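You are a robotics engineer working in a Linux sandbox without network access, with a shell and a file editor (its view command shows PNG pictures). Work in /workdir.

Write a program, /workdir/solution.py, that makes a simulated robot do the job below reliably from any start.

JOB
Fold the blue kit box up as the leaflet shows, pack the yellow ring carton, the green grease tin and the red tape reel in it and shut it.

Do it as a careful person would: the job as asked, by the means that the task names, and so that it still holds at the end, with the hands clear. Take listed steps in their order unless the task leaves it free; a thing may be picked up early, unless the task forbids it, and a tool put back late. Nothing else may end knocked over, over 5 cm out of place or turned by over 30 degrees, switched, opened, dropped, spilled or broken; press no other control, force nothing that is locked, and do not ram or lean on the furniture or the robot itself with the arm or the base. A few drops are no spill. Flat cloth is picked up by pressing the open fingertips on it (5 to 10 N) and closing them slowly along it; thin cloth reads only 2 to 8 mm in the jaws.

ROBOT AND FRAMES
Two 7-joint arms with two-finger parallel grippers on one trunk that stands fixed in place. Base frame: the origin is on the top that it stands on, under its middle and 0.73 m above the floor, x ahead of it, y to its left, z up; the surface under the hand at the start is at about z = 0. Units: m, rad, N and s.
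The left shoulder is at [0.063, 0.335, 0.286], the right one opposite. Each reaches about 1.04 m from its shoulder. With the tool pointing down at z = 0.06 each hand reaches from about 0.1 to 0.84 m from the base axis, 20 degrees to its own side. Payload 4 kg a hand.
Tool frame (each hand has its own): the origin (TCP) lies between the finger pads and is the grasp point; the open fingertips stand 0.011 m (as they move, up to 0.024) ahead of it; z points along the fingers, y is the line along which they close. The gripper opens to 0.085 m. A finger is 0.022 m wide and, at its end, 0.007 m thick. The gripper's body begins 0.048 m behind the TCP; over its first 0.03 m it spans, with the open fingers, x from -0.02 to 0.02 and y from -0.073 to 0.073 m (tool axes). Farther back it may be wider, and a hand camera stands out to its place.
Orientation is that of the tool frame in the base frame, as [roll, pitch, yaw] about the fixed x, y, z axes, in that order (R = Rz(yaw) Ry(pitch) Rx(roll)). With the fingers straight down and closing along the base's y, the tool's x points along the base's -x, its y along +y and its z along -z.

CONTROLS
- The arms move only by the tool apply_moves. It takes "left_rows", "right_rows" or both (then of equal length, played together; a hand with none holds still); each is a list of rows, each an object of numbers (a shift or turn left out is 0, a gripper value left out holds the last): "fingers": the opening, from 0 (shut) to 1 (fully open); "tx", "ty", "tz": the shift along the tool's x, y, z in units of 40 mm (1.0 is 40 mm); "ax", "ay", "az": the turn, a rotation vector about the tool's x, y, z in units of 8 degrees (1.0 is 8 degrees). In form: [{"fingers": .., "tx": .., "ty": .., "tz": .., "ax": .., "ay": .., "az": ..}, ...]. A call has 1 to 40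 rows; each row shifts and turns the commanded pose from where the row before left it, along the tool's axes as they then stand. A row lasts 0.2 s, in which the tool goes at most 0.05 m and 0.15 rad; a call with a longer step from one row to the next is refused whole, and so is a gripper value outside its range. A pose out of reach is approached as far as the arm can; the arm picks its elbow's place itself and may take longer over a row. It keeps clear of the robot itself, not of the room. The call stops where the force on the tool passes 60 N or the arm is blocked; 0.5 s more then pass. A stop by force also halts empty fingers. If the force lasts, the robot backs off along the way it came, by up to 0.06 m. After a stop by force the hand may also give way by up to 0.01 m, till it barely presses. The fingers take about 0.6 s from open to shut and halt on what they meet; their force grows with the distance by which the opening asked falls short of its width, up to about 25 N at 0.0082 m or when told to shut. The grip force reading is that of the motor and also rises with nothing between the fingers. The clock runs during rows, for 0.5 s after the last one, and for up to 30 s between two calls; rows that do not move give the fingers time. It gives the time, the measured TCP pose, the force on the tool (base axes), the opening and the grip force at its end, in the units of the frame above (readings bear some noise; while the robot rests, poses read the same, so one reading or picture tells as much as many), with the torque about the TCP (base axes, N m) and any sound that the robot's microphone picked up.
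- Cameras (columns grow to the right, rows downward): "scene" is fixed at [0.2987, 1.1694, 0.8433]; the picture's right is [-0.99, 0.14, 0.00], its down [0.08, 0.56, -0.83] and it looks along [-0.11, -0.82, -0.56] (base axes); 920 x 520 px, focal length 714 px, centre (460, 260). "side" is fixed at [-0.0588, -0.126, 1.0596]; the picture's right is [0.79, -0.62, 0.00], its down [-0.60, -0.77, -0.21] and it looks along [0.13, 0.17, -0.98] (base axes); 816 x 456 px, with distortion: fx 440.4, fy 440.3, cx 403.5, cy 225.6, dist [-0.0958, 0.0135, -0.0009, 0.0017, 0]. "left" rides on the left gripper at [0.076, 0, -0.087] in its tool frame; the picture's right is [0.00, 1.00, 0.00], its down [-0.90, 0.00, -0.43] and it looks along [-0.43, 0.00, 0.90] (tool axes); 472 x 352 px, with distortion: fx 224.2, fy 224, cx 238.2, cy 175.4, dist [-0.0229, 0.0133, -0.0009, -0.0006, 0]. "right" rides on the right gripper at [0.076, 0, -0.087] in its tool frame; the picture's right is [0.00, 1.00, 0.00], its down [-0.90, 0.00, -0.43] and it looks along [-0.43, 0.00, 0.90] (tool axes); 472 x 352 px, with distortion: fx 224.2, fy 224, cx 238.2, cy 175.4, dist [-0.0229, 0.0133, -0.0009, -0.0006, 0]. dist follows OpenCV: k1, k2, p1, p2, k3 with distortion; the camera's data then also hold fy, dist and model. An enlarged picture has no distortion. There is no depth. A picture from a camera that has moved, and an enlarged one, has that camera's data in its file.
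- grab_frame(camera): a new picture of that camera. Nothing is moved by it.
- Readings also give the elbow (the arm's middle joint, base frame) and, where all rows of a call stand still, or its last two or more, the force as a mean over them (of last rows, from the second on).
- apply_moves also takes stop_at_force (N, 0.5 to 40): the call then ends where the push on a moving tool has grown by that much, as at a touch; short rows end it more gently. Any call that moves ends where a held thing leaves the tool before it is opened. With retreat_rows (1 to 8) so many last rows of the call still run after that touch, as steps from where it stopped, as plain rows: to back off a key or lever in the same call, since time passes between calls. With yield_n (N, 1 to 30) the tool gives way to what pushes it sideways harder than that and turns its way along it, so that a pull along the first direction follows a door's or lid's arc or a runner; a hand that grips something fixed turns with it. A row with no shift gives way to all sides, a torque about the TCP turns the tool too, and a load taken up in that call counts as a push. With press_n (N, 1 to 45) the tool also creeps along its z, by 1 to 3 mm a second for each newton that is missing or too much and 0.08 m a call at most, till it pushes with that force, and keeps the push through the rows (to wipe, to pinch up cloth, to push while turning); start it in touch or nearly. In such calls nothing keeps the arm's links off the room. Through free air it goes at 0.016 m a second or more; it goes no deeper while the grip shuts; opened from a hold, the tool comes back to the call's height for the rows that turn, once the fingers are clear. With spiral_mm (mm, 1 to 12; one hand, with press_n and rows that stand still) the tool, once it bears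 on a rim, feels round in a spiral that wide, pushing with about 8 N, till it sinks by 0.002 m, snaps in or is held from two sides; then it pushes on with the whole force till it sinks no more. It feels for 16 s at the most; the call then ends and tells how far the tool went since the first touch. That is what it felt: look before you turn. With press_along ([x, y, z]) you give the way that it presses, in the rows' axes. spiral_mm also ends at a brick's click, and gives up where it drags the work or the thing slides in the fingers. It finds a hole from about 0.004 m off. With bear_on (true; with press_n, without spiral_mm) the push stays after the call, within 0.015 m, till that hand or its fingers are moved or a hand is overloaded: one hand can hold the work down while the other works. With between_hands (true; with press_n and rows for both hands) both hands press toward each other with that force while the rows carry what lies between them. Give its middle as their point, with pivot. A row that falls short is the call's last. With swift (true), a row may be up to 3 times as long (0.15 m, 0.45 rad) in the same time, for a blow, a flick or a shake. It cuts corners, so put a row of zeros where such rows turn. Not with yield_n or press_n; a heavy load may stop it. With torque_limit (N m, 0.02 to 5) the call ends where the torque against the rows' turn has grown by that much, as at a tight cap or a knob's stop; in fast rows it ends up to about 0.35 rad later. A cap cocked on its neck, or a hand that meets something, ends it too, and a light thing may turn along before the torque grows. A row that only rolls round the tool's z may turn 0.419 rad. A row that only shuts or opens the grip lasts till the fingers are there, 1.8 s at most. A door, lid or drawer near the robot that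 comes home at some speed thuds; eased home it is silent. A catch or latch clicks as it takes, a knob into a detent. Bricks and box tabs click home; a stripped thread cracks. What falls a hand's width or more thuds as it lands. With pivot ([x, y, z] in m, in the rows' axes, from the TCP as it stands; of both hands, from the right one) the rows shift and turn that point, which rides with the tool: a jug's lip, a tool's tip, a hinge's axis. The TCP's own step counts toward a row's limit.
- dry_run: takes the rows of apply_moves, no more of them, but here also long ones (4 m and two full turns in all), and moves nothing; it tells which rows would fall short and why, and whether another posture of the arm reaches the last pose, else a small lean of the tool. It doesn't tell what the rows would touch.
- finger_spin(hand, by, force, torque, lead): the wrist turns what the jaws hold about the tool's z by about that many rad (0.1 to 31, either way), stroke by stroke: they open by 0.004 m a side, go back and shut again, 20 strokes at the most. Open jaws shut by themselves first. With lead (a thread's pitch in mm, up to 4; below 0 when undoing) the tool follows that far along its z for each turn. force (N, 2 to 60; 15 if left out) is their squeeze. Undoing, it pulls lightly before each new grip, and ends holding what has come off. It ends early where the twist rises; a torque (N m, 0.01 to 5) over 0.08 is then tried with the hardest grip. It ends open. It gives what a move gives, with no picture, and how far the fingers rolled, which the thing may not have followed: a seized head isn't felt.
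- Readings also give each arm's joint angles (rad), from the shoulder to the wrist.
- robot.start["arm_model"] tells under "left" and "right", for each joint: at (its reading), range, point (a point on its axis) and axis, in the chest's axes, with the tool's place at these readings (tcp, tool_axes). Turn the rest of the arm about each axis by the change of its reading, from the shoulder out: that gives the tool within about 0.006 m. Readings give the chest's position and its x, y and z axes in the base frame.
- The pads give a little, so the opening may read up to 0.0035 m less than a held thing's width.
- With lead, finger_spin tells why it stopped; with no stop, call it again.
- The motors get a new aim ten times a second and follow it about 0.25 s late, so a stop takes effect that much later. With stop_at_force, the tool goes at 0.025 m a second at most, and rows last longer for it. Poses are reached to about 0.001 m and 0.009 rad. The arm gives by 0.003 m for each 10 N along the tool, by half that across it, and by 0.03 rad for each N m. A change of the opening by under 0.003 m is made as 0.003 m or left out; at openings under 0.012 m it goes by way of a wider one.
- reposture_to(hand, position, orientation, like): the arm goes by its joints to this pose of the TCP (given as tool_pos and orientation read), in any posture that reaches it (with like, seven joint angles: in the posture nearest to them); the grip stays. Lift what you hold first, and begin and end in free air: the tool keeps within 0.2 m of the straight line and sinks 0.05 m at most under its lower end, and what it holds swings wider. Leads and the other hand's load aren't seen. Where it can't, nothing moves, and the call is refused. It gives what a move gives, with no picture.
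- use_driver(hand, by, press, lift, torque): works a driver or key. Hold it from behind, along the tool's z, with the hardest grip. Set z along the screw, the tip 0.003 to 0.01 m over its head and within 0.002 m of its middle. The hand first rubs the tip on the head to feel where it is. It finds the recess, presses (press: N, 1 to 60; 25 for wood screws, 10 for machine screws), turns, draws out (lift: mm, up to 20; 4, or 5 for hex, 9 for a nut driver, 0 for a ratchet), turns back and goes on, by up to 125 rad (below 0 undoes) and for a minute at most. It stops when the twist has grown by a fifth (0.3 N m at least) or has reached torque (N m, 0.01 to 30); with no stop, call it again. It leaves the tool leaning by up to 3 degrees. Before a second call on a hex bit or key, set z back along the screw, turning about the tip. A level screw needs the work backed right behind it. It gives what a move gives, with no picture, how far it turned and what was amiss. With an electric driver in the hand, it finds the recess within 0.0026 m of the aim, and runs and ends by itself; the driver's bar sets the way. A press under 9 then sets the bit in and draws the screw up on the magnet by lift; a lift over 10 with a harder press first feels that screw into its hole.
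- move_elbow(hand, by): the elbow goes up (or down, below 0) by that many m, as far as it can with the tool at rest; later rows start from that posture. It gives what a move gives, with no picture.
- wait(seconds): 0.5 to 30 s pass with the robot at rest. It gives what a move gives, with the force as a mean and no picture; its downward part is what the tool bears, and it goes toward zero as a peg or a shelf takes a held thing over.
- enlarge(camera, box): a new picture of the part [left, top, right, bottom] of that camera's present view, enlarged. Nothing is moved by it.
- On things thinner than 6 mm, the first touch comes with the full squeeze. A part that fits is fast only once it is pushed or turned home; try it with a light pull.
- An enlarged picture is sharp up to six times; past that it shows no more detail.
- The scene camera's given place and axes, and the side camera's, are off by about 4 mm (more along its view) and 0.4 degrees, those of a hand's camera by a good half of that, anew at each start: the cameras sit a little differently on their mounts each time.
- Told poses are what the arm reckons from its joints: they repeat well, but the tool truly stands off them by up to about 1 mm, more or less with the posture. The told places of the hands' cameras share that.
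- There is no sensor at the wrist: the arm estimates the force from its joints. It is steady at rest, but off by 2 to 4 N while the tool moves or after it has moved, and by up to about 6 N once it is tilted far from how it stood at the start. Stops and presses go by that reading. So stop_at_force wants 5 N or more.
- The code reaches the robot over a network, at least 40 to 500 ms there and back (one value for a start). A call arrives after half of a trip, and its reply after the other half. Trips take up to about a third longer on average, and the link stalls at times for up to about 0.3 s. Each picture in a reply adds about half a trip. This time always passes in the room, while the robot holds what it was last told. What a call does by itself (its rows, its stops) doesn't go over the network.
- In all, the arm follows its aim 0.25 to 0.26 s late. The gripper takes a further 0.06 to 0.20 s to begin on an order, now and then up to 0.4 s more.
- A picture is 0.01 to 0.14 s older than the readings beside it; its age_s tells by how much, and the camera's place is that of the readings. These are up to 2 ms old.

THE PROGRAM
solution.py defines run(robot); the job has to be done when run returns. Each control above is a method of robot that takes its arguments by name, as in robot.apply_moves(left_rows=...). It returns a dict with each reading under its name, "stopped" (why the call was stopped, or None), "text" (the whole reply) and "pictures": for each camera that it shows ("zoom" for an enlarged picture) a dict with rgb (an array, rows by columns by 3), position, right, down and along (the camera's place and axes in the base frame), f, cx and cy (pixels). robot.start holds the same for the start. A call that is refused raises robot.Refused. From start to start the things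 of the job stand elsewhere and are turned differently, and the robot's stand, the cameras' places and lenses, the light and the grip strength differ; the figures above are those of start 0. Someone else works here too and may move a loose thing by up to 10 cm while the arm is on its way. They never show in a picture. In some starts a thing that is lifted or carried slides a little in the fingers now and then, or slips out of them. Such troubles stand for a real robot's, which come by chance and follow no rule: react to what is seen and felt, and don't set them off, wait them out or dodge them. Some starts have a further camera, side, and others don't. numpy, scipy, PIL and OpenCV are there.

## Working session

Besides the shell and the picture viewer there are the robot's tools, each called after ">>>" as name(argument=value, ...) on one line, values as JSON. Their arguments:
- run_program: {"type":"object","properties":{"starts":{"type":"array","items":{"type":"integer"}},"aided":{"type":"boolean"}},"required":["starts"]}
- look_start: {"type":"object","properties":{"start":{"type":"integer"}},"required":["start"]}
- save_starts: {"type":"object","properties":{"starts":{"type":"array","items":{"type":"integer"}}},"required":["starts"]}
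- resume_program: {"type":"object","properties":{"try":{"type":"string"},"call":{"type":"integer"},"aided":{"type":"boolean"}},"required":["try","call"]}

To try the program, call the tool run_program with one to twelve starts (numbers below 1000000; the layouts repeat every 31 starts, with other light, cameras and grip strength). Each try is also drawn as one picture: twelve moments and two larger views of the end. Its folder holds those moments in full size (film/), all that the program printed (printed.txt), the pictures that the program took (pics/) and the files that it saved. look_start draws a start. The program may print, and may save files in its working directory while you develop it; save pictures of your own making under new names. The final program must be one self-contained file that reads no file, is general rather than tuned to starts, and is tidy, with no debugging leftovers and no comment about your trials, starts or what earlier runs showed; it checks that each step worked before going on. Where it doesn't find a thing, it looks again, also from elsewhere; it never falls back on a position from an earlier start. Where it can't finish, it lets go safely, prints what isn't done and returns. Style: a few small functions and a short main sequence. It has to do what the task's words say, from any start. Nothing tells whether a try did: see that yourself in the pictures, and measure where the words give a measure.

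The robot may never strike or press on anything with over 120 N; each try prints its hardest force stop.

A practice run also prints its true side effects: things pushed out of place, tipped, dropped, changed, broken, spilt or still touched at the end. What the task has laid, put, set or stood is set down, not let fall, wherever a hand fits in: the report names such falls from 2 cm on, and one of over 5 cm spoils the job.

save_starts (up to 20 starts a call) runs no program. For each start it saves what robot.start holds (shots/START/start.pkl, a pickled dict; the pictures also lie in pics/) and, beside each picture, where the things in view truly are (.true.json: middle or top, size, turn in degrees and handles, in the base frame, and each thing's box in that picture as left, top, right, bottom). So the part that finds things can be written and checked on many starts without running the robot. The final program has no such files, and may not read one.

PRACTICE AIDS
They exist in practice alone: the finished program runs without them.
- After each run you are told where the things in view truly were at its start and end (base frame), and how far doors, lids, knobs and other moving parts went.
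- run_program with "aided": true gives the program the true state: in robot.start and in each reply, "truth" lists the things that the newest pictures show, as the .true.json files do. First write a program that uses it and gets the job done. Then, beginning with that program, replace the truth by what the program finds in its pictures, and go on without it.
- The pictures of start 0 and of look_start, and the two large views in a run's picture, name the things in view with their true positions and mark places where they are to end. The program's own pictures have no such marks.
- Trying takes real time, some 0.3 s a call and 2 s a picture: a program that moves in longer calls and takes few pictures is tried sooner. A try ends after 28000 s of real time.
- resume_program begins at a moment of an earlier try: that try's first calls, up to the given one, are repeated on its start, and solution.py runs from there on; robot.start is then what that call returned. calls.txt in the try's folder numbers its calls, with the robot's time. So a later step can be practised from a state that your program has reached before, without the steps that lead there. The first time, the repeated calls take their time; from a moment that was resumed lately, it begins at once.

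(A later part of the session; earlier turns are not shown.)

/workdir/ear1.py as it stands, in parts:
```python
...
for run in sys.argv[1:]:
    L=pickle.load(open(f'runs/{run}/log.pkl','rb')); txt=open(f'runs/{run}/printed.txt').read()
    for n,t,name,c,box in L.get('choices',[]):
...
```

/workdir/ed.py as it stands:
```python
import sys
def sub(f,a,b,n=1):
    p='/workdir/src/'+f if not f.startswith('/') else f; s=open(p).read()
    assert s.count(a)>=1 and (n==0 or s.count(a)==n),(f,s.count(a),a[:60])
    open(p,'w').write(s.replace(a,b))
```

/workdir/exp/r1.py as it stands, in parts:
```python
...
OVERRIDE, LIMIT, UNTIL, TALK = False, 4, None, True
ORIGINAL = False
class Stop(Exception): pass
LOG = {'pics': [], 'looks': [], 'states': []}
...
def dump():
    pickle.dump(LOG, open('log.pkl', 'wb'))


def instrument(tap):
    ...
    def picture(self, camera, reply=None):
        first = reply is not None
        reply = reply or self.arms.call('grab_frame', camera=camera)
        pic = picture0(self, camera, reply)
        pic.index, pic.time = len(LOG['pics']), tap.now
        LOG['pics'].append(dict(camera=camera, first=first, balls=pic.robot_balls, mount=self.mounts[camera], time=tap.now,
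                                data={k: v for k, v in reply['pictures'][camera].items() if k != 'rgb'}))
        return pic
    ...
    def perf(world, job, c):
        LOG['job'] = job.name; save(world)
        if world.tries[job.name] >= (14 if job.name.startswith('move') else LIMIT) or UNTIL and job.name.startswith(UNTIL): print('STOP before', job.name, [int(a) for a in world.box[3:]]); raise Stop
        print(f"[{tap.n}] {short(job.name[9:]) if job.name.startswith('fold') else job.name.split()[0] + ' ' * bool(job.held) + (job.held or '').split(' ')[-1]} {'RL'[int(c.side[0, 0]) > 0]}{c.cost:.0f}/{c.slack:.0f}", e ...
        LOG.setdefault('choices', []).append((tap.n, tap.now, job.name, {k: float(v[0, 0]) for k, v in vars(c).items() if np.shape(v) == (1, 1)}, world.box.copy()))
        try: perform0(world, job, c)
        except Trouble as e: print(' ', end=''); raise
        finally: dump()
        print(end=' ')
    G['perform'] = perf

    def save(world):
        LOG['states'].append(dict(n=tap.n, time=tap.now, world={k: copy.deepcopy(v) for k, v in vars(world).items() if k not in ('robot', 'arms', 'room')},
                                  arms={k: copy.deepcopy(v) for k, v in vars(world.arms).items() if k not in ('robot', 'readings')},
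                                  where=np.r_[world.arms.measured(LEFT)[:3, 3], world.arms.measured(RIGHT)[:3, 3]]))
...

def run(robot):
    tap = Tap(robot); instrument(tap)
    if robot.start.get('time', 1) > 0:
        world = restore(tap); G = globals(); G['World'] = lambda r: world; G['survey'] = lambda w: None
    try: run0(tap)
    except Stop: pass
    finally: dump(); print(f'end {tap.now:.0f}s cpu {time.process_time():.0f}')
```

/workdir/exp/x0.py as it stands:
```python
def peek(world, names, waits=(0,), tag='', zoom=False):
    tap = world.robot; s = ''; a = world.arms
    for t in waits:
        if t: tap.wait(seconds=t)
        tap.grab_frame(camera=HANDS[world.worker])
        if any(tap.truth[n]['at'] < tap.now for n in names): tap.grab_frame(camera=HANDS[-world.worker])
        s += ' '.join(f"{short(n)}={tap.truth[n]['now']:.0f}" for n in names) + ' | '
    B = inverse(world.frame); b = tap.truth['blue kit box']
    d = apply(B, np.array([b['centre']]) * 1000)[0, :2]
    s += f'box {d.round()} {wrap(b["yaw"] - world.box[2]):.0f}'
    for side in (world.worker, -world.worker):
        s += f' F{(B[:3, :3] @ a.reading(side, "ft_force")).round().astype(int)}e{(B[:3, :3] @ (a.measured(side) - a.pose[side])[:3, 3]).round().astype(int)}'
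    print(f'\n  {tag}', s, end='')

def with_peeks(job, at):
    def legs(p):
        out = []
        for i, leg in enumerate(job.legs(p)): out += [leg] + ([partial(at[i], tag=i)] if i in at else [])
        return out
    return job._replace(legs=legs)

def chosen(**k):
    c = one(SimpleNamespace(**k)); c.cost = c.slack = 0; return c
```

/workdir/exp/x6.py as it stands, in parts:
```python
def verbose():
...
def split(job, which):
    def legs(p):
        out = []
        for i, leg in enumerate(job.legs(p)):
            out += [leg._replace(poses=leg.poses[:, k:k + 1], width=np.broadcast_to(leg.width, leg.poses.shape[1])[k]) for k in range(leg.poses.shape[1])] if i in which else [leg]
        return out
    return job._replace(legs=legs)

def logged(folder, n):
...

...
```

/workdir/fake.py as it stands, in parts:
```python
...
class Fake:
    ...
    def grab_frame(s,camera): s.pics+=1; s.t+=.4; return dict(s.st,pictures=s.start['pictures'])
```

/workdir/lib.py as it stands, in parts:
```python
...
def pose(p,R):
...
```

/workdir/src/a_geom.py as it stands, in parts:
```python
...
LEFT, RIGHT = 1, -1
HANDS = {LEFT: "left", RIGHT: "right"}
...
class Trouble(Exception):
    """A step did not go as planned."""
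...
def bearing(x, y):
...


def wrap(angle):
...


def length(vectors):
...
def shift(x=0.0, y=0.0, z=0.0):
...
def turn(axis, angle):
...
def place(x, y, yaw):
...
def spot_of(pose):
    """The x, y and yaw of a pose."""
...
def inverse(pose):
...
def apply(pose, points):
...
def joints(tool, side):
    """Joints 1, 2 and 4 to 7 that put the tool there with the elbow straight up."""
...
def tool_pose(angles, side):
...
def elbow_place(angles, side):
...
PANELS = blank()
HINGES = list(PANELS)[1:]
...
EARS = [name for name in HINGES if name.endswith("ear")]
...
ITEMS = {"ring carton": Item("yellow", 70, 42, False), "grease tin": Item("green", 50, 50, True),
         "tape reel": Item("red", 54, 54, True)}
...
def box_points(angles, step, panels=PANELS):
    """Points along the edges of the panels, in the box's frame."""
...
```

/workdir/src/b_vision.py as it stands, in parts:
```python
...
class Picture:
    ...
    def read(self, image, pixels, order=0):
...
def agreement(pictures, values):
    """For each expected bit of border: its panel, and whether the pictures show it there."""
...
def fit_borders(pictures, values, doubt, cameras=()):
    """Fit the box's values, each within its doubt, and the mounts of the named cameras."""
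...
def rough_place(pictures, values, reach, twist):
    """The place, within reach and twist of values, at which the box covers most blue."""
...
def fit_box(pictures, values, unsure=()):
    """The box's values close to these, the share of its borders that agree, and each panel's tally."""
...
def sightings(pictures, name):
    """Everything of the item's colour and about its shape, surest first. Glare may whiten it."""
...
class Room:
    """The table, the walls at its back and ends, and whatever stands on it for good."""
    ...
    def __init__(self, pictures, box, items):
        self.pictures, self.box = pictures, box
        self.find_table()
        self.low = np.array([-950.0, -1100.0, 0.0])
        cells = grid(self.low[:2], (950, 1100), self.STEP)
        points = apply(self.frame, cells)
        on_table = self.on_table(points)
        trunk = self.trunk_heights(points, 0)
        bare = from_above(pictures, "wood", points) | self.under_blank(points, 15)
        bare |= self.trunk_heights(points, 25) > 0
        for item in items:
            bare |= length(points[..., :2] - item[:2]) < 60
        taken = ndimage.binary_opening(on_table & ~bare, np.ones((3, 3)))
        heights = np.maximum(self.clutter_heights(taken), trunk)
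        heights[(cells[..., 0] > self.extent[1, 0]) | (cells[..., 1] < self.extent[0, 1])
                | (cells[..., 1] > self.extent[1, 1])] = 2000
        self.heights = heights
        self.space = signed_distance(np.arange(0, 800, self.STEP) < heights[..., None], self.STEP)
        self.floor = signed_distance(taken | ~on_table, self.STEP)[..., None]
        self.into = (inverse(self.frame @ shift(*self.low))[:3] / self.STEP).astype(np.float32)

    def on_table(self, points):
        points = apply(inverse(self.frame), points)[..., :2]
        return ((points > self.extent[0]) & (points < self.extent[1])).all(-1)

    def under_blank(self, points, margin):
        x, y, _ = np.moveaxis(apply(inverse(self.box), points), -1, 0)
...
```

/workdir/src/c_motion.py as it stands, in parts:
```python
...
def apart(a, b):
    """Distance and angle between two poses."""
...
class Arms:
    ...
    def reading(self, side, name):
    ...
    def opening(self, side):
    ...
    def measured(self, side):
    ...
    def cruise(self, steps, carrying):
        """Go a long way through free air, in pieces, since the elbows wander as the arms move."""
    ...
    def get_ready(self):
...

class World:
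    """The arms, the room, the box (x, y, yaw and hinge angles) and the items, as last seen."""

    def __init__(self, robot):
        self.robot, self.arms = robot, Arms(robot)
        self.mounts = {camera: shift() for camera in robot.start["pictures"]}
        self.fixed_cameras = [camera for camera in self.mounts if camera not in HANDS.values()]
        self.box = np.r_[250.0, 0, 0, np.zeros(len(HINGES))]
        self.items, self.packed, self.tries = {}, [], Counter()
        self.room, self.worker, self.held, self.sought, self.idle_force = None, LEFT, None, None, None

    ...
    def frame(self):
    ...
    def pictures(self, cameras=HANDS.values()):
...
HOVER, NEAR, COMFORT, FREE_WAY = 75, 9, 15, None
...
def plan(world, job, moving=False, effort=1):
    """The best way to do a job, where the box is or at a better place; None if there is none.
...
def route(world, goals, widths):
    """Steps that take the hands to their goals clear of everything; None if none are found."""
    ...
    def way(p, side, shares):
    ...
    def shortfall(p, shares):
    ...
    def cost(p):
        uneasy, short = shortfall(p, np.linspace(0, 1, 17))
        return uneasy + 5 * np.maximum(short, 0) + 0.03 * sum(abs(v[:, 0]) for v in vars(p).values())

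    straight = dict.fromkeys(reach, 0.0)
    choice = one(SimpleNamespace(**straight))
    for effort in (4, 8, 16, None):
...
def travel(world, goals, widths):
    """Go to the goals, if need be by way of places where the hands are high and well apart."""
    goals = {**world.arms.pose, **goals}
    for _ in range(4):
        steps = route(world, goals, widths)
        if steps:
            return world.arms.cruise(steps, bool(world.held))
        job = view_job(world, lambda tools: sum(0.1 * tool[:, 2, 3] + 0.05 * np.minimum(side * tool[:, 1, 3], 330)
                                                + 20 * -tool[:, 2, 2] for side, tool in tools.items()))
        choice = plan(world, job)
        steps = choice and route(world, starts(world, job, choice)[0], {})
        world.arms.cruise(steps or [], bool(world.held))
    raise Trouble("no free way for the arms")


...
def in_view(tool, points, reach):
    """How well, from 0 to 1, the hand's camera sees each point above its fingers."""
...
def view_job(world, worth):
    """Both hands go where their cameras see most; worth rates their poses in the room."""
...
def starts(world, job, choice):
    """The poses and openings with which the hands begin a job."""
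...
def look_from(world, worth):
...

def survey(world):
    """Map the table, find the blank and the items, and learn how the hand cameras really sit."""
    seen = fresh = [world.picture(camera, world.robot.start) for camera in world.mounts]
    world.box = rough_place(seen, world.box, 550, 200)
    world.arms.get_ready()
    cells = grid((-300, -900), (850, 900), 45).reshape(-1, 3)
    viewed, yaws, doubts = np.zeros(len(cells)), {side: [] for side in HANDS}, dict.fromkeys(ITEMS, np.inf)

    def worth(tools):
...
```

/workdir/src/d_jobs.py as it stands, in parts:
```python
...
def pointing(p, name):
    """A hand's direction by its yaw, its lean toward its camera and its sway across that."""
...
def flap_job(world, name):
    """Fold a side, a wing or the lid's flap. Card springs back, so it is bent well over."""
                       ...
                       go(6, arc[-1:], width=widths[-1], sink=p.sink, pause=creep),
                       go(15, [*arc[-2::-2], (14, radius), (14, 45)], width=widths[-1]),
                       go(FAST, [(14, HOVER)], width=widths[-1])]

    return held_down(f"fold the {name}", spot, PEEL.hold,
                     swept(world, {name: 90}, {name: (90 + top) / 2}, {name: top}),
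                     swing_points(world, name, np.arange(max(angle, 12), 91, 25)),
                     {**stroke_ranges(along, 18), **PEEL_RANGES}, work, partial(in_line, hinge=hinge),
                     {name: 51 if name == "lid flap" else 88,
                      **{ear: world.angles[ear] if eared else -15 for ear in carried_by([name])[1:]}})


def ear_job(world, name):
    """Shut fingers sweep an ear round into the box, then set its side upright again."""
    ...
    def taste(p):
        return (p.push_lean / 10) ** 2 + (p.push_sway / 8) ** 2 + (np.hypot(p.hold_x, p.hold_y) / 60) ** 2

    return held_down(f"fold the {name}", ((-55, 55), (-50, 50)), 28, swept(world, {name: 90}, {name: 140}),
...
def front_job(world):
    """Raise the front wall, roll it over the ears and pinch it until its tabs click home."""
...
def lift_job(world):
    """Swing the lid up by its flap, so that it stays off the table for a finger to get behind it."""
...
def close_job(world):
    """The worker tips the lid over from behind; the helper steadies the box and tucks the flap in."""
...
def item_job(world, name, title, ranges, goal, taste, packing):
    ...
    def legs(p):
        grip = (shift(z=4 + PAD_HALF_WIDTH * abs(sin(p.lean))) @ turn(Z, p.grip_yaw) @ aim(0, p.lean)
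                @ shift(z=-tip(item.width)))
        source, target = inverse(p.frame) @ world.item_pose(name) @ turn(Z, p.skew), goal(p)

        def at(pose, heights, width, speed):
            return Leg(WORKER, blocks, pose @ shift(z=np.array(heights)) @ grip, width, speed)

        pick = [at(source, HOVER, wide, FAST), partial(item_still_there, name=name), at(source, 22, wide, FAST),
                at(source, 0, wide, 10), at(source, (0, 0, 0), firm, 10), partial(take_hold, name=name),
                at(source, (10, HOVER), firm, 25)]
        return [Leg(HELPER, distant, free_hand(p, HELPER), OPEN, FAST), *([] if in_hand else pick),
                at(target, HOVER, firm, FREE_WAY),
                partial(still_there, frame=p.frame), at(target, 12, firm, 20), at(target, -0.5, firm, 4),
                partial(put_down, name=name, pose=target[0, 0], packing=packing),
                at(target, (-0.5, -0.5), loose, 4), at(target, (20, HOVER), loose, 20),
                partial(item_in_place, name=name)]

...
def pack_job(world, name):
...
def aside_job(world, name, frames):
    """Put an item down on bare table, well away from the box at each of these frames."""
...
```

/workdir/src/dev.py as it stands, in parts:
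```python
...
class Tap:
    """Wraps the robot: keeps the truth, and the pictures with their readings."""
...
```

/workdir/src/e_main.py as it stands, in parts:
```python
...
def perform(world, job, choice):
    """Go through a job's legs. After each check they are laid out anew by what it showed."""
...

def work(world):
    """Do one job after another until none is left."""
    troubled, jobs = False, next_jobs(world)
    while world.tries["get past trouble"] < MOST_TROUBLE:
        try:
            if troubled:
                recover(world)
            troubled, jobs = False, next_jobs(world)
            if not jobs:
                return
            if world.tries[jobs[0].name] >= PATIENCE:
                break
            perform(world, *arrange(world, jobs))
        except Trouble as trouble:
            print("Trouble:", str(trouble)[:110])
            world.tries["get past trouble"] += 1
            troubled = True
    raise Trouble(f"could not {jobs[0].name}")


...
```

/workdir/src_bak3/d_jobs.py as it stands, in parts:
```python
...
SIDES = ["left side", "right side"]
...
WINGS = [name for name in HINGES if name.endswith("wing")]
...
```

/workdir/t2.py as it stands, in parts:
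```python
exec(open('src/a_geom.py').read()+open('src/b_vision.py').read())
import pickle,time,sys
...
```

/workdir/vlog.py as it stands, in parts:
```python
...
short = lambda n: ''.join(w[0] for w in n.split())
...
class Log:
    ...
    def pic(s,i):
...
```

```bash
cd /workdir; cat > exp/z2.py <<'E'
# replay a logged job with the readings after every leg
ORIGINAL = True
def report(world, tag):
    a = world.arms; B = inverse(world.frame); s = ''
    for side in (world.worker, -world.worker):
        s += f' F{(B[:3, :3] @ a.reading(side, "ft_force")).round().astype(int)}e{(B[:3, :3] @ (a.measured(side) - a.pose[side])[:3, 3]).round().astype(int)}o{a.opening(side):.0f}el{length(1000 * a.reading(side, "elbow") - elbow_place(joints(a.pose[side], side), side)):.0f}'
    print(f'\n  {tag}', s, end='')

def run0(robot):
    world = World(robot); a = world.arms; tap = world.robot; verbose()
    name, c = logged(*LOG['from']); c.frame = world.frame[None, None]; c.sink = np.full((1, 1), 1.8); c.squeeze = np.full((1, 1), 6.)
    part = name.replace('fold the ', ''); item = [n for n in ITEMS if n in name]
    job = (front_job(world) if part == 'front wall' else ear_job(world, part) if part in EARS else flap_job(world, part) if part in PANELS
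           else aside_job(world, item[0], world.frame[None]) if 'aside' in name else pack_job(world, item[0]) if item else close_job(world) if 'shut' in name else lift_job(world))
    legs = job.legs(c)
    job = with_peeks(job, {i: report for i, l in enumerate(legs) if isinstance(l, Leg) and i > 1})
    try: perform(world, job, c)
    except Trouble as e:
        print('\n', str(e)[:330]); report(world, 'end')
        for cam in world.mounts: tap.grab_frame(camera=cam)
E
./mk2 exp/r1.py exp/x0.py exp/x6.py exp/z2.py
```

```text
(no output)
```

>>> resume_program(try="100_start64", call=75, aided=true)

```text
start 64: the program ran to its end; ended at 192 s after 19 calls; force stops 0; side effects: none; picture: runs/101_start64/film.png
truly, at the start (base frame, m): blue kit box middle [0.107, -0.17, 0.002], turned 164.0 degrees; yellow ring carton middle [0.179, 0.061, 0.009], turned -179.0 degrees; blue kit box inside top [0.107, -0.171, 0.003], turned 164.0 degrees; green grease tin middle [0.151, -0.65, 0.009], turned 105.0 degrees; red tape reel middle [0.276, -0.555, 0.009], turned -164.0 degrees; leaflet middle [0.437, -0.208, 0.133], turned -87.0 degrees; blue kit box left front ear middle [0.232, -0.098, 0.002], turned to 0.0 degrees (shut 90.0, open 0.0); blue kit box left side middle [0.205, -0.197, 0.002], turned to 0.0 degrees (shut 90.0, open 0.0); blue kit box inner wall middle [0.147, -0.028, 0.002], turned to 0.0 degrees (shut 90.0, open 0.0); blue kit box wall top middle [0.141, -0.05, 0.002], turned to 0.0 degrees (shut 90.0, open 0.0); blue kit box front wall middle [0.135, -0.072, 0.002], turned to -0.0 degrees (shut 90.0, open 0.0); blue kit box left lid wing middle [0.141, -0.387, 0.002], turned to 0.0 degrees (shut 90.0, open 0.0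)
truly, at the end (base frame, m): blue kit box middle [0.219, -0.174, 0.002], turned -174.0 degrees; yellow ring carton middle [0.179, 0.061, 0.009], turned -179.0 degrees; blue kit box inside top [0.219, -0.176, 0.003], turned -174.0 degrees; green grease tin middle [0.151, -0.65, 0.009], turned 105.0 degrees; red tape reel middle [0.276, -0.555, 0.009], turned -164.0 degrees; blue kit box right front ear middle [0.154, -0.1, 0.021], turned to 86.4 degrees (shut 90.0, open 0.0); blue kit box right side middle [0.138, -0.182, 0.021], turned to 90.0 degrees (shut 90.0, open 0.0); blue kit box left side middle [0.3, -0.166, 0.021], turned to 90.4 degrees (shut 90.0, open 0.0); blue kit box back wall middle [0.229, -0.275, 0.002], turned to 0.1 degrees (shut 90.0, open 0.0); blue kit box left back ear middle [0.323, -0.26, 0.021], turned to -38.1 degrees (shut 90.0, open 0.0); blue kit box front wall middle [0.209, -0.073, 0.002], turned to 0.1 degrees (shut 90.0, open 0.0); blue kit box right back ear middle [0.133, -0.278, 0.021], turned to -40.3 degrees (shut 90.0, open 0.0); blue kit box wall top middle [0.206, -0.05, 0.002], turned to 0.7 degrees (shut 90.0, open 0.0); blue kit box inner wall middle [0.204, -0.028, 0.002], turned to 1.3 degrees (shut 90.0, open 0.0); blue kit box left front ear middle [0.306, -0.068, 0.021], turned to -40.3 degrees (shut 90.0, open 0.0); leaflet middle [0.439, -0.207, 0.133], turned -87.0 degrees
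truly, parts that move: blue kit box left front ear turns from 90 (shut) to 0 (open) degrees: 0 at the start, -42 to 0.5 on the way, -40.3 at the end; blue kit box left side turns from 90 (shut) to 0 (open) degrees: 0 at the start, 0 to 149.4 on the way, 90.4 at the end; blue kit box inner wall turns from 90 (shut) to 0 (open) degrees: 0 at the start, 0 to 1.3 on the way, 1.3 at the end; blue kit box wall top turns from 90 (shut) to 0 (open) degrees: 0 at the start, 0 to 7.6 on the way, 0.7 at the end; blue kit box front wall turns from 90 (shut) to 0 (open) degrees: -0 at the start, -9.8 to 0.4 on the way, 0.1 at the end; blue kit box left lid wing turns from 90 (shut) to 0 (open) degrees: 0 at the start, 0 to 0 on the way, 0 at the end; blue kit box left back ear turns from 90 (shut) to 0 (open) degrees: 0 at the start, -42 to 0.8 on the way, -38.1 at the end; blue kit box right front ear turns from 90 (shut) to 0 (open) degrees: 0 at the start, -41.1 to 156.5 on the way, 86.4 at the end
[75] rfe L0/0
  3  F[-1  1 -1]e[-1  0  1]o0el1 F[-1  2  1]e[1 0 0]o0el16
  push -1 F[ 0 -1  8]e[ 0.4 -0.2  4. ] F[-1  0 26]e[ 0.4 -0.2  9.6]
  5  F[0 0 1]e[-1  0  0]o0el1 F[-2  2 27]e[ 0  0 10]o0el18
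  6  F[ 16 -26  14]e[  7 -16   2]o0el5 F[-6 15 32]e[-4  5 11]o0el22
  7  F[-1 -1  0]e[-1  0  1]o0el0 F[-4 12 28]e[-3  4 10]o0el20
  8  F[-2  0 -2]e[-2  0  0]o0el3 F[-4 11 28]e[-3  3 10]o0el20
  9  F[ 0  0 -2]e[-1  1  1]o0el1 F[-4 11 28]e[-3  3 10]o0el20
  10  F[6 0 0]e[2 0 0]o0el1 F[-4 10 28]e[-2  3 10]o0el20
  11  F[-2  0  0]e[-1  0  0]o0el2 F[-4  9 28]e[-3  3 10]o0el19
  12  F[-1  0 -2]e[-1  0  1]o0el2 F[-4  9 28]e[-2  2 10]o0el19
  13  F[-1  0 -1]e[-1  0  0]o0el1 F[-2  2  0]e[1 0 1]o0el15
  14  F[-1  0 -1]e[-1  0  0]o0el1 F[0 2 1]e[1 0 0]o0el22>86,90 mv16  end 191s cpu 2
```

>>> resume_program(try="100_start64", call=248, aided=true)

```text
start 64: the program ran to its end; ended at 596 s after 18 calls; force stops 1, the hardest at 60 N; side effects: none; picture: runs/102_start64/film.png
truly, at the start (base frame, m): blue kit box middle [0.107, -0.17, 0.002], turned 164.0 degrees; yellow ring carton middle [0.179, 0.061, 0.009], turned -179.0 degrees; blue kit box inside top [0.107, -0.171, 0.003], turned 164.0 degrees; green grease tin middle [0.151, -0.65, 0.009], turned 105.0 degrees; red tape reel middle [0.276, -0.555, 0.009], turned -164.0 degrees; leaflet middle [0.437, -0.208, 0.133], turned -87.0 degrees; blue kit box left front ear middle [0.232, -0.098, 0.002], turned to 0.0 degrees (shut 90.0, open 0.0); blue kit box left side middle [0.205, -0.197, 0.002], turned to 0.0 degrees (shut 90.0, open 0.0); blue kit box inner wall middle [0.147, -0.028, 0.002], turned to 0.0 degrees (shut 90.0, open 0.0); blue kit box wall top middle [0.141, -0.05, 0.002], turned to 0.0 degrees (shut 90.0, open 0.0); blue kit box front wall middle [0.135, -0.072, 0.002], turned to -0.0 degrees (shut 90.0, open 0.0); blue kit box left lid wing middle [0.141, -0.387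, 0.002], turned to 0.0 degrees (shut 90.0, open 0.0)
truly, at the end (base frame, m): blue kit box middle [0.22, -0.028, 0.002], turned 175.0 degrees; yellow ring carton middle [0.429, 0.246, 0.009], turned -65.0 degrees; blue kit box inside top [0.219, -0.03, 0.003], turned 175.0 degrees; green grease tin middle [0.151, -0.65, 0.009], turned 105.0 degrees; red tape reel middle [0.276, -0.555, 0.009], turned -164.0 degrees; white wheel adapter middle [0.245, 0.35, 0.03], turned -20.0 degrees; blue kit box left front ear middle [0.284, 0.045, 0.021], turned to 89.5 degrees (shut 90.0, open 0.0); blue kit box wall top middle [0.227, 0.05, 0.04], turned to 93.7 degrees (shut 90.0, open 0.0); blue kit box front wall middle [0.227, 0.053, 0.021], turned to 89.3 degrees (shut 90.0, open 0.0); blue kit box inner wall middle [0.226, 0.046, 0.021], turned to 85.2 degrees (shut 90.0, open 0.0); blue kit box left back ear middle [0.271, -0.112, 0.021], turned to 87.4 degrees (shut 90.0, open 0.0); blue kit box right back ear middle [0.153, -0.102, 0.021], turned to 86.5 degrees (shut 90.0, open 0.0); blue kit box left side middle [0.3, -0.036, 0.021], turned to 90.8 degrees (shut 90.0, open 0.0); blue kit box back wall middle [0.21, -0.129, 0.002], turned to -0.3 degrees (shut 90.0, open 0.0); leaflet middle [0.442, -0.205, 0.133], turned -86.0 degrees; blue kit box right side middle [0.139, -0.02, 0.021], turned to 90.4 degrees (shut 90.0, open 0.0)
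truly, parts that move: blue kit box left front ear turns from 90 (shut) to 0 (open) degrees: 0 at the start, -41.9 to 91.1 on the way, 89.5 at the end; blue kit box left side turns from 90 (shut) to 0 (open) degrees: 0 at the start, 0 to 91.1 on the way, 90.8 at the end; blue kit box inner wall turns from 90 (shut) to 0 (open) degrees: 0 at the start, 0 to 96.7 on the way, 85.2 at the end; blue kit box wall top turns from 90 (shut) to 0 (open) degrees: 0 at the start, 0 to 98 on the way, 93.7 at the end; blue kit box front wall turns from 90 (shut) to 0 (open) degrees: -0 at the start, -0 to 90.8 on the way, 89.3 at the end; blue kit box left lid wing turns from 90 (shut) to 0 (open) degrees: 0 at the start, 0 to 92 on the way, 92 at the end; blue kit box right side turns from 90 (shut) to 0 (open) degrees: 89.7 at the start, 79.5 to 90.4 on the way, 90.4 at the end; blue kit box right front ear turns from 90 (shut) to 0 (open) degrees: -41.1 at the start, -41.1 to 97.9 on the way, 89.5 at the end
[248] set carton L0/0
  3  F[-1  1  0]e[ 0  1 -1]o85el24 F[0 2 0]e[ 0 -1  0]o85el14
  4  F[-1  0  0]e[-1  0 -1]o85el30 F[0 2 1]e[ 0 -1  0]o85el14
  5  F[0 0 2]e[-1  0  0]o42el31 F[0 2 1]e[ 0 -1  0]o85el14
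  7  F[-1 -1 -1]e[-1  0 -1]o42el17 F[-1  2  0]e[ 0 -1  0]o85el14
  8  F[-1  2  0]e[-1  0 -2]o42el41 F[0 2 1]e[ 0 -1  0]o85el14
  10  F[-2  2  0]e[ 0  1 -2]o42el24 F[-1  2  1]e[ 0 -1  0]o85el14
  11  F[0 1 4]e[-1  1  0]o42el19 F[-1  2  0]e[ 0 -1  0]o85el14
  13  F[-1  1  0]e[-1  1  0]o49el18 F[-1  2  1]e[ 0 -1  0]o85el14
  14  F[-1  0 -2]e[-1  1 -1]o49el36 F[0 2 1]e[ 0 -1  0]o85el15 end 596s cpu 3
```

```bash
cd /workdir; cat > ear2.py <<'E'
from vlog import *
rows=[]
for run in sys.argv[1:]:
    run=run.split('/')[-1]
    L=pickle.load(open(f'runs/{run}/log.pkl','rb')); ch=L.get('choices',[])
    for i,(n,t,name,c,box) in enumerate(ch[:-1]):
        if name.endswith('ear'):
            h=PANELS[name[9:]].hinge; sx,sy=np.sign(h[:2])
            z=-pointing(SimpleNamespace(**c),'push')[:3,2]; x=pointing(SimpleNamespace(**c),'push')[:3,0]
            nb=ch[i+1][4]; side=box[3+HINGES.index(PANELS[name[9:]].parent)]
            rows.append((length(nb[:2]-box[:2]),f"{run[4:]}@{n} {short(name[9:])} mv {length(nb[:2]-box[:2]):4.1f} {abs(nb[2]-box[2]):3.1f} out_x {np.degrees(np.arcsin(sx*z[0])):3.0f} out_y {np.degrees(np.arcsin(sy*z[1])):3.0f} cam {bearing(sx*x[0],sy*x[1]):4.0f} hold {sx*c['hold_x']:3.0f} {sy*c['hold_y']:3.0f} side {side:.0f} slack {c['slack']:.0f}"))
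for r in sorted(rows)[::-1]: print(r[1])
E
python ear2.py runs/096_start* runs/100_start* | awk 'NR<=16 || NR%3==0'
```

```text
Traceback (most recent call last):
  File "/workdir/ear2.py", line 11, in <module>
    rows.append((length(nb[:2]-box[:2]),f"{run[4:]}@{n} {short(name[9:])} mv {length(nb[:2]-box[:2]):4.1f} {abs(nb[2]-box[2]):3.1f} out_x {np.degrees(np.arcsin(sx*z[0])):3.0f} out_y {np.degrees(np.arcsin(sy*z[1])):3.0f} cam {bearing(sx*x[0],sy*x[1]):4.0f} hold {sx*c['hold_x']:3.0f} {sy*c['hold_y']:3.0f} side {side:.0f} slack {c['slack']:.0f}"))
                                                                                                                                                                                                                                                                                                                                        ~^^^^^^^^^
KeyError: 'slack'
```

```bash
cd /workdir; sed -i "s/ slack {c\['slack'\]:.0f}//" ear2.py; python ear2.py runs/096_start* runs/100_start* | awk 'NR<=16 || NR%3==0'
```

```text
start39@124 lfe mv 20.2 11.8 out_x  13 out_y -18 cam   85 hold   1 -75 side 89
start64@75 rfe mv 18.3 4.1 out_x  -3 out_y -12 cam  -83 hold -19 -40 side 89
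start45@104 lfe mv 16.2 0.8 out_x  -6 out_y  -4 cam  114 hold -15 -69 side 87
start88@172 lbe mv  6.3 0.0 out_x  -5 out_y -11 cam  -90 hold -34 -28 side 91
start88@146 rbe mv  4.6 0.4 out_x   3 out_y   0 cam   -2 hold -24 -16 side 88
start74@91 lfe mv  3.9 1.7 out_x  15 out_y -14 cam  -17 hold -23 -35 side 89
start37@131 lfe mv  3.8 0.7 out_x  -1 out_y   3 cam  107 hold  -8 -34 side 90
start88@184 lfe mv  3.7 0.2 out_x -10 out_y -21 cam  -81 hold -23 -32 side 94
start35@81 lfe mv  3.6 0.4 out_x  -0 out_y   5 cam   85 hold -38 -21 side 87
start42@154 lfe mv  3.3 0.9 out_x   0 out_y   3 cam  105 hold  -9 -30 side 89
start39@105 rfe mv  3.2 0.4 out_x   4 out_y -21 cam  -41 hold -22 -29 side 90
start82@72 lfe mv  3.1 1.5 out_x   1 out_y  -1 cam   87 hold -38 -30 side 90
start35@94 rbe mv  2.8 3.3 out_x   3 out_y  -8 cam  -70 hold   7 -39 side 91
start74@67 rbe mv  2.7 0.6 out_x   3 out_y   2 cam   84 hold -40 -16 side 92
start74@109 rfe mv  2.6 0.1 out_x  13 out_y -20 cam   82 hold -46 -11 side 92
start69@92 rbe mv  2.4 0.1 out_x   2 out_y  -1 cam   -6 hold -40 -40 side 91
start72@72 rfe mv  2.3 0.3 out_x   5 out_y   6 cam   23 hold -22 -18 side 87
start82@98 lbe mv  2.2 0.6 out_x   1 out_y  -3 cam  -81 hold -35 -12 side 92
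start37@80 rfe mv  2.0 0.9 out_x  -0 out_y   1 cam   74 hold -27 -19 side 92
start42@105 rfe mv  1.8 0.5 out_x   1 out_y  -0 cam   15 hold -29 -26 side 90
start82@113 rfe mv  1.6 0.5 out_x  18 out_y -12 cam  175 hold -22 -22 side 90
start64@157 lbe mv  1.3 0.1 out_x  17 out_y  -8 cam   25 hold -12 -14 side 92
start64@144 lfe mv  1.2 0.0 out_x   6 out_y   9 cam   77 hold -39   6 side 90
start42@119 rbe mv  1.1 0.3 out_x   9 out_y -13 cam   14 hold -31  44 side 92
start72@86 lfe mv  0.9 0.1 out_x -18 out_y  -1 cam   -9 hold -32 -44 side 90
start76@112 lbe mv  0.7 0.2 out_x  -8 out_y  -3 cam  131 hold -12 -50 side 92
start42@132 lbe mv  0.5 0.2 out_x  15 out_y  18 cam   10 hold   1  -5 side 88
start35@106 rfe mv  0.5 0.2 out_x   0 out_y  -9 cam -111 hold -34  -0 side 89
start69@63 lfe mv  0.1 0.3 out_x   4 out_y  -0 cam  -26 hold -24 -18 side 89
```

```bash
cd /workdir; python - <<'E'
from ed import sub
s=open('src/c_motion.py').read()
i=s.index('def survey(world):')
s=s[:i]+'''def find_blank(world, seen):
    """Find the flat blank, and by it how the hand cameras really sit. Tells whether that is sure."""
    guess = rough_place(seen, np.r_[TABLE_MIDDLE, world.box[3:]], 550, 200)
    flipped = spot_of(place(*guess[:3]) @ shift(y=138) @ turn(Z, 180))
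    close = [picture for picture in seen if picture.camera in HANDS.values()]
    fit = max((fit_box(close, rough_place(seen, np.r_[spot, guess[3:]], 50, 15)) for spot in (guess[:3], flipped)),
              key=lambda fit: fit.share)
    world.box[:3] = fit.values[:3] if fit.share > 0.3 else guess[:3]
    if len(close) < 8:
        return False
    values, mounts = fit_borders(close, world.box, np.r_[20, 20, 5, np.full(len(HINGES), 0.01)], list(HANDS.values()))
    sure = agreement(close, values)[1].sum() > max(0.7 * len(agreement(close, values)[1]), 300)
    if sure:
        world.box, world.mounts = values, {**world.mounts, **mounts}
    return sure


def survey_worth(world, tools, earlier, hints, blank_reach):
    """The worth of the hands' poses for seeing unknown table, these hints and the blank from new sides."""
    def best_view(points, reach):
        return np.max([in_view(tool, points, reach) for tool in tools.values()], 0)

    cells = world.room.unknown(world.frame[:3, 3], 600 if blank_reach else 1000)
    views = sum(in_view(tool, cells, 750) == 1 for poses in earlier for tool in poses.values())
    value = (best_view(cells, 750) * 0.5 ** (1 + 2 * views)).sum(-1) + 25 * best_view(hints, 330).sum(-1)
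    outline = apply(world.frame, box_points(world.angles, 90))
    for side, tool in tools.items():
        value += 40 * bool(blank_reach) * in_view(tool, outline, blank_reach).mean(-1)
        value -= 12 * sum(tool[:, :2, 0] @ poses[side][:2, 0] for poses in earlier)
    return value + 0.1 * np.minimum(tools[LEFT][:, 1, 3] - tools[RIGHT][:, 1, 3], 300)


def survey(world):
    """Look round until the table is mapped and the blank and the items are found."""
    seen = fresh = [world.picture(camera, world.robot.start) for camera in world.mounts]
    world.arms.get_ready()
    doubts, earlier, sure = dict.fromkeys(ITEMS, np.inf), [], False
    for count in range(12):
        for name in ITEMS:
            for sighting in sightings(fresh, name)[:1]:
                if sighting.doubt < doubts[name]:
                    world.items[name], doubts[name] = sighting[:3], sighting.doubt
        sure = sure or find_blank(world, seen[-16:])
        world.room = Room(seen, world.frame, world.items.values())
        if sure and max(doubts.values()) < 8:
            break
        hints = np.reshape([(*world.items[name][:2], 0) for name in world.items if doubts[name] > 8], (-1, 3))
        fresh = look_from(world, partial(survey_worth, world, earlier=earlier, hints=hints,
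                                         blank_reach=0 if sure else 450 - 40 * (count % 3)))
        fresh += world.pictures(world.fixed_cameras)
        seen, earlier = seen + fresh, earlier + [dict(world.arms.pose)]
    missing = ["kit box"] * (not sure) + [name for name in ITEMS if name not in world.items]
    if missing:
        raise Trouble("could not find the " + ", the ".join(missing))
'''
open('src/c_motion.py','w').write(s)
sub('c_motion.py','''        self.box = np.r_[250.0, 0, 0, np.zeros(len(HINGES))]''','''        self.box = np.r_[TABLE_MIDDLE, np.zeros(len(HINGES))]''')
sub('c_motion.py','''class World:''','''TABLE_MIDDLE = 250, 0, 0


class World:''')
sub('b_vision.py','''        self.into = (inverse(self.frame @ shift(*self.low))[:3] / self.STEP).astype(np.float32)
''','''        self.into = (inverse(self.frame @ shift(*self.low))[:3] / self.STEP).astype(np.float32)
        self.not_bare = points[::4, ::4][taken[::4, ::4]]

    def unknown(self, middle, reach):
        """Points of the table top, within reach of middle, that no picture has shown to be bare."""
        return self.not_bare[length(self.not_bare - middle) < reach]
''')
sub('c_motion.py','''        job = view_job(world, lambda tools: sum(0.1 * tool[:, 2, 3] + 0.05 * np.minimum(side * tool[:, 1, 3], 330)
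                                                + 20 * -tool[:, 2, 2] for side, tool in tools.items()))
        choice = plan(world, job)
        steps = choice and route(world, starts(world, job, choice)[0], {})
        world.arms.cruise(steps or [], bool(world.held))
    raise Trouble("no free way for the arms")
''','''        stand_back(world)
    raise Trouble("no free way for the arms")


def stand_back(world):
    """Take the hands to places where they are high and well apart."""
    job = view_job(world, lambda tools: sum(0.1 * tool[:, 2, 3] + 0.05 * np.minimum(side * tool[:, 1, 3], 330)
                                            - 20 * tool[:, 2, 2] for side, tool in tools.items()))
    choice = plan(world, job)
    steps = choice and route(world, starts(world, job, choice)[0], {})
    world.arms.cruise(steps or [], bool(world.held))
''')
sub('c_motion.py','''    """Go to the goals, if need be by way of places where the hands are high and well apart."""''','''    """Go to the goals, if need be after standing back."""''')
sub('c_motion.py','''        uneasy, short = shortfall(p, np.linspace(0, 1, 17))
        return uneasy''','''        uneasy, short = shortfall(p, np.linspace(0, 1, 17))
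        if world.held:
            heights = tool_pose(way(p, world.worker, np.linspace(0, 1, 9)), world.worker)[..., 2, 3]
            uneasy += 0.15 * np.maximum(heights - 130, 0).mean(-1)
        return uneasy''')
sub('d_jobs.py','''        return (p.push_lean / 10) ** 2 + (p.push_sway / 8) ** 2 + (np.hypot(p.hold_x, p.hold_y) / 60) ** 2
''','''        """Fingers that lean over the ear push at its top, and so press its tip into the card below."""
        over = np.maximum(pointing(p, "push")[..., :2, 2] * (6 * sx, 10 * sy), 0)
        return ((p.push_lean / 10) ** 2 + (p.push_sway / 8) ** 2 + length(over) ** 2
                + (np.hypot(p.hold_x, p.hold_y) / 60) ** 2)
''')
sub('d_jobs.py','''{name: 51 if name == "lid flap" else 88,''','''{name: 89 if name in SIDES else 95 if name in WINGS else 48,''')
sub('d_jobs.py','''                at(source, (10, HOVER), firm, 25)]''','''                at(source, (10, HOVER), firm, 25), partial(take_hold, name=name)]''')
sub('e_main.py','''        work(world)
        print(''','''        work(world)
        stand_back(world)
        print(''')
R='/workdir/exp/r1.py'
sub(R,'''        finally: dump()
        print(end=' ')''','''        finally:
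            dump()
            for k, t in tap.truth.items():
                if k in PANELS or any(w in k for w in ('kit box', 'inside', *ITEMS)) or 'centre' not in t: continue
                old = LOG.setdefault('others', {}).setdefault(k, t['centre']); d = 1000 * length(np.subtract(old, t['centre']))
                if d > 1.5: print(f' *{k} moved {d:.0f}*', end=''); LOG['others'][k] = t['centre']
        print(end=' ')''')
sub(R,'''def run(robot):
    tap = Tap(robot); instrument(tap)
''','''def run(robot):
    tap = Tap(robot); instrument(tap)
    if NO_SIDE and robot.start.get('time', 1) == 0: tap.start = dict(tap.start, pictures={k: v for k, v in tap.start['pictures'].items() if k != 'side'})
    LOG['others'] = {k: t['centre'] for k, t in tap.truth.items() if 'centre' in t}
''')
sub(R,'''ORIGINAL = False
''','''ORIGINAL = NO_SIDE = False
''')
E
for n in $(seq 0 30); do [ -f shots/$n/pics/*side.png ] || echo -n "$n "; done; echo "lack side"
cat > sv1.py <<'E'
from vlog import *
for run in sys.argv[1:]:
    run=run.split('/')[-1]; L=Log(run); first=[l for l in L.looks if l['kind']=='box' and 0 in l['fresh']][0]; true=first['true'][:3]
    n=min(first['pics'][0],16)
    s=run
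    for drop in ('','side'):
        P=[L.pic(i) for i in range(n)]
        for p in P: p.pose=p.told.copy()
        for k in (4,8,14):
            w=SimpleNamespace(box=np.r_[TABLE_MIDDLE,np.zeros(len(HINGES))],mounts={}); t=time.process_time()
            seen=[p for p in P[:k] if p.camera!=drop]; sure=find_blank(w,seen); close=[p for p in seen if p.camera in HANDS.values()]; a=agreement(close,w.box)[1]
            s+=f' | {length(w.box[:2]-true[:2]):.0f},{wrap(w.box[2]-true[2]):.0f}'+(f' {sure} {a.sum()}/{len(a)} {time.process_time()-t:.0f}s' if k==14 else '')
    print(s,flush=True)
E
(python sv1.py runs/100_start* > v/a.txt & python sv1.py runs/096_start* > v/b.txt; wait); cat v/a.txt v/b.txt
```

```text
lack side
100_start63 | 2,-0 | 2,-0 | 0,0 True 1916/1973 5s | 2,-0 | 2,-0 | 0,0 True 1916/1973 4s
100_start64 | 7,0 | 6,0 | 1,0 True 1402/1680 4s | 7,0 | 6,0 | 1,0 True 1402/1680 4s
100_start69 | 1,0 | 2,0 | 1,0 True 1898/1935 5s | 1,0 | 2,0 | 1,0 True 1898/1935 4s
100_start72 | 1,0 | 1,0 | 1,0 True 1561/1815 5s | 1,0 | 1,0 | 1,0 True 1561/1815 4s
100_start74 | 4,0 | 2,-0 | 0,-1 True 1579/1759 5s | 4,0 | 2,-0 | 0,-1 True 1579/1759 4s
100_start76 | 6,0 | 0,1 | 1,1 True 1413/1745 5s | 6,0 | 0,1 | 1,1 True 1413/1745 4s
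100_start82 | 2,-0 | 2,0 | 1,0 True 2086/2134 5s | 2,-0 | 2,0 | 1,0 True 2086/2134 4s
100_start88 | 1,1 | 2,0 | 1,0 True 1284/1681 5s | 134,-177 | 2,0 | 1,0 True 1284/1681 4s
096_start33 | 17,2 | 2,0 | 1,0 True 1197/1490 4s | 28,3 | 1,0 | 404,108 False 53/933 3s
096_start35 | 1,-0 | 1,0 | 1,-0 True 1705/1874 4s | 1,-0 | 1,0 | 1,-0 True 1705/1874 4s
096_start37 | 3,-0 | 2,-0 | 0,-0 True 1942/2007 5s | 3,-0 | 2,-0 | 0,-0 True 1942/2007 4s
096_start39 | 4,0 | 4,0 | 1,-0 True 1851/1901 5s | 4,0 | 4,0 | 1,-0 True 1851/1901 4s
096_start42 | 2,-0 | 2,-0 | 1,-0 True 1875/1917 5s | 2,-0 | 2,-0 | 1,-0 True 1875/1917 4s
096_start45 | 9,0 | 2,0 | 1,1 True 1161/1388 5s | 10,0 | 2,0 | 1,1 True 1161/1388 4s
```

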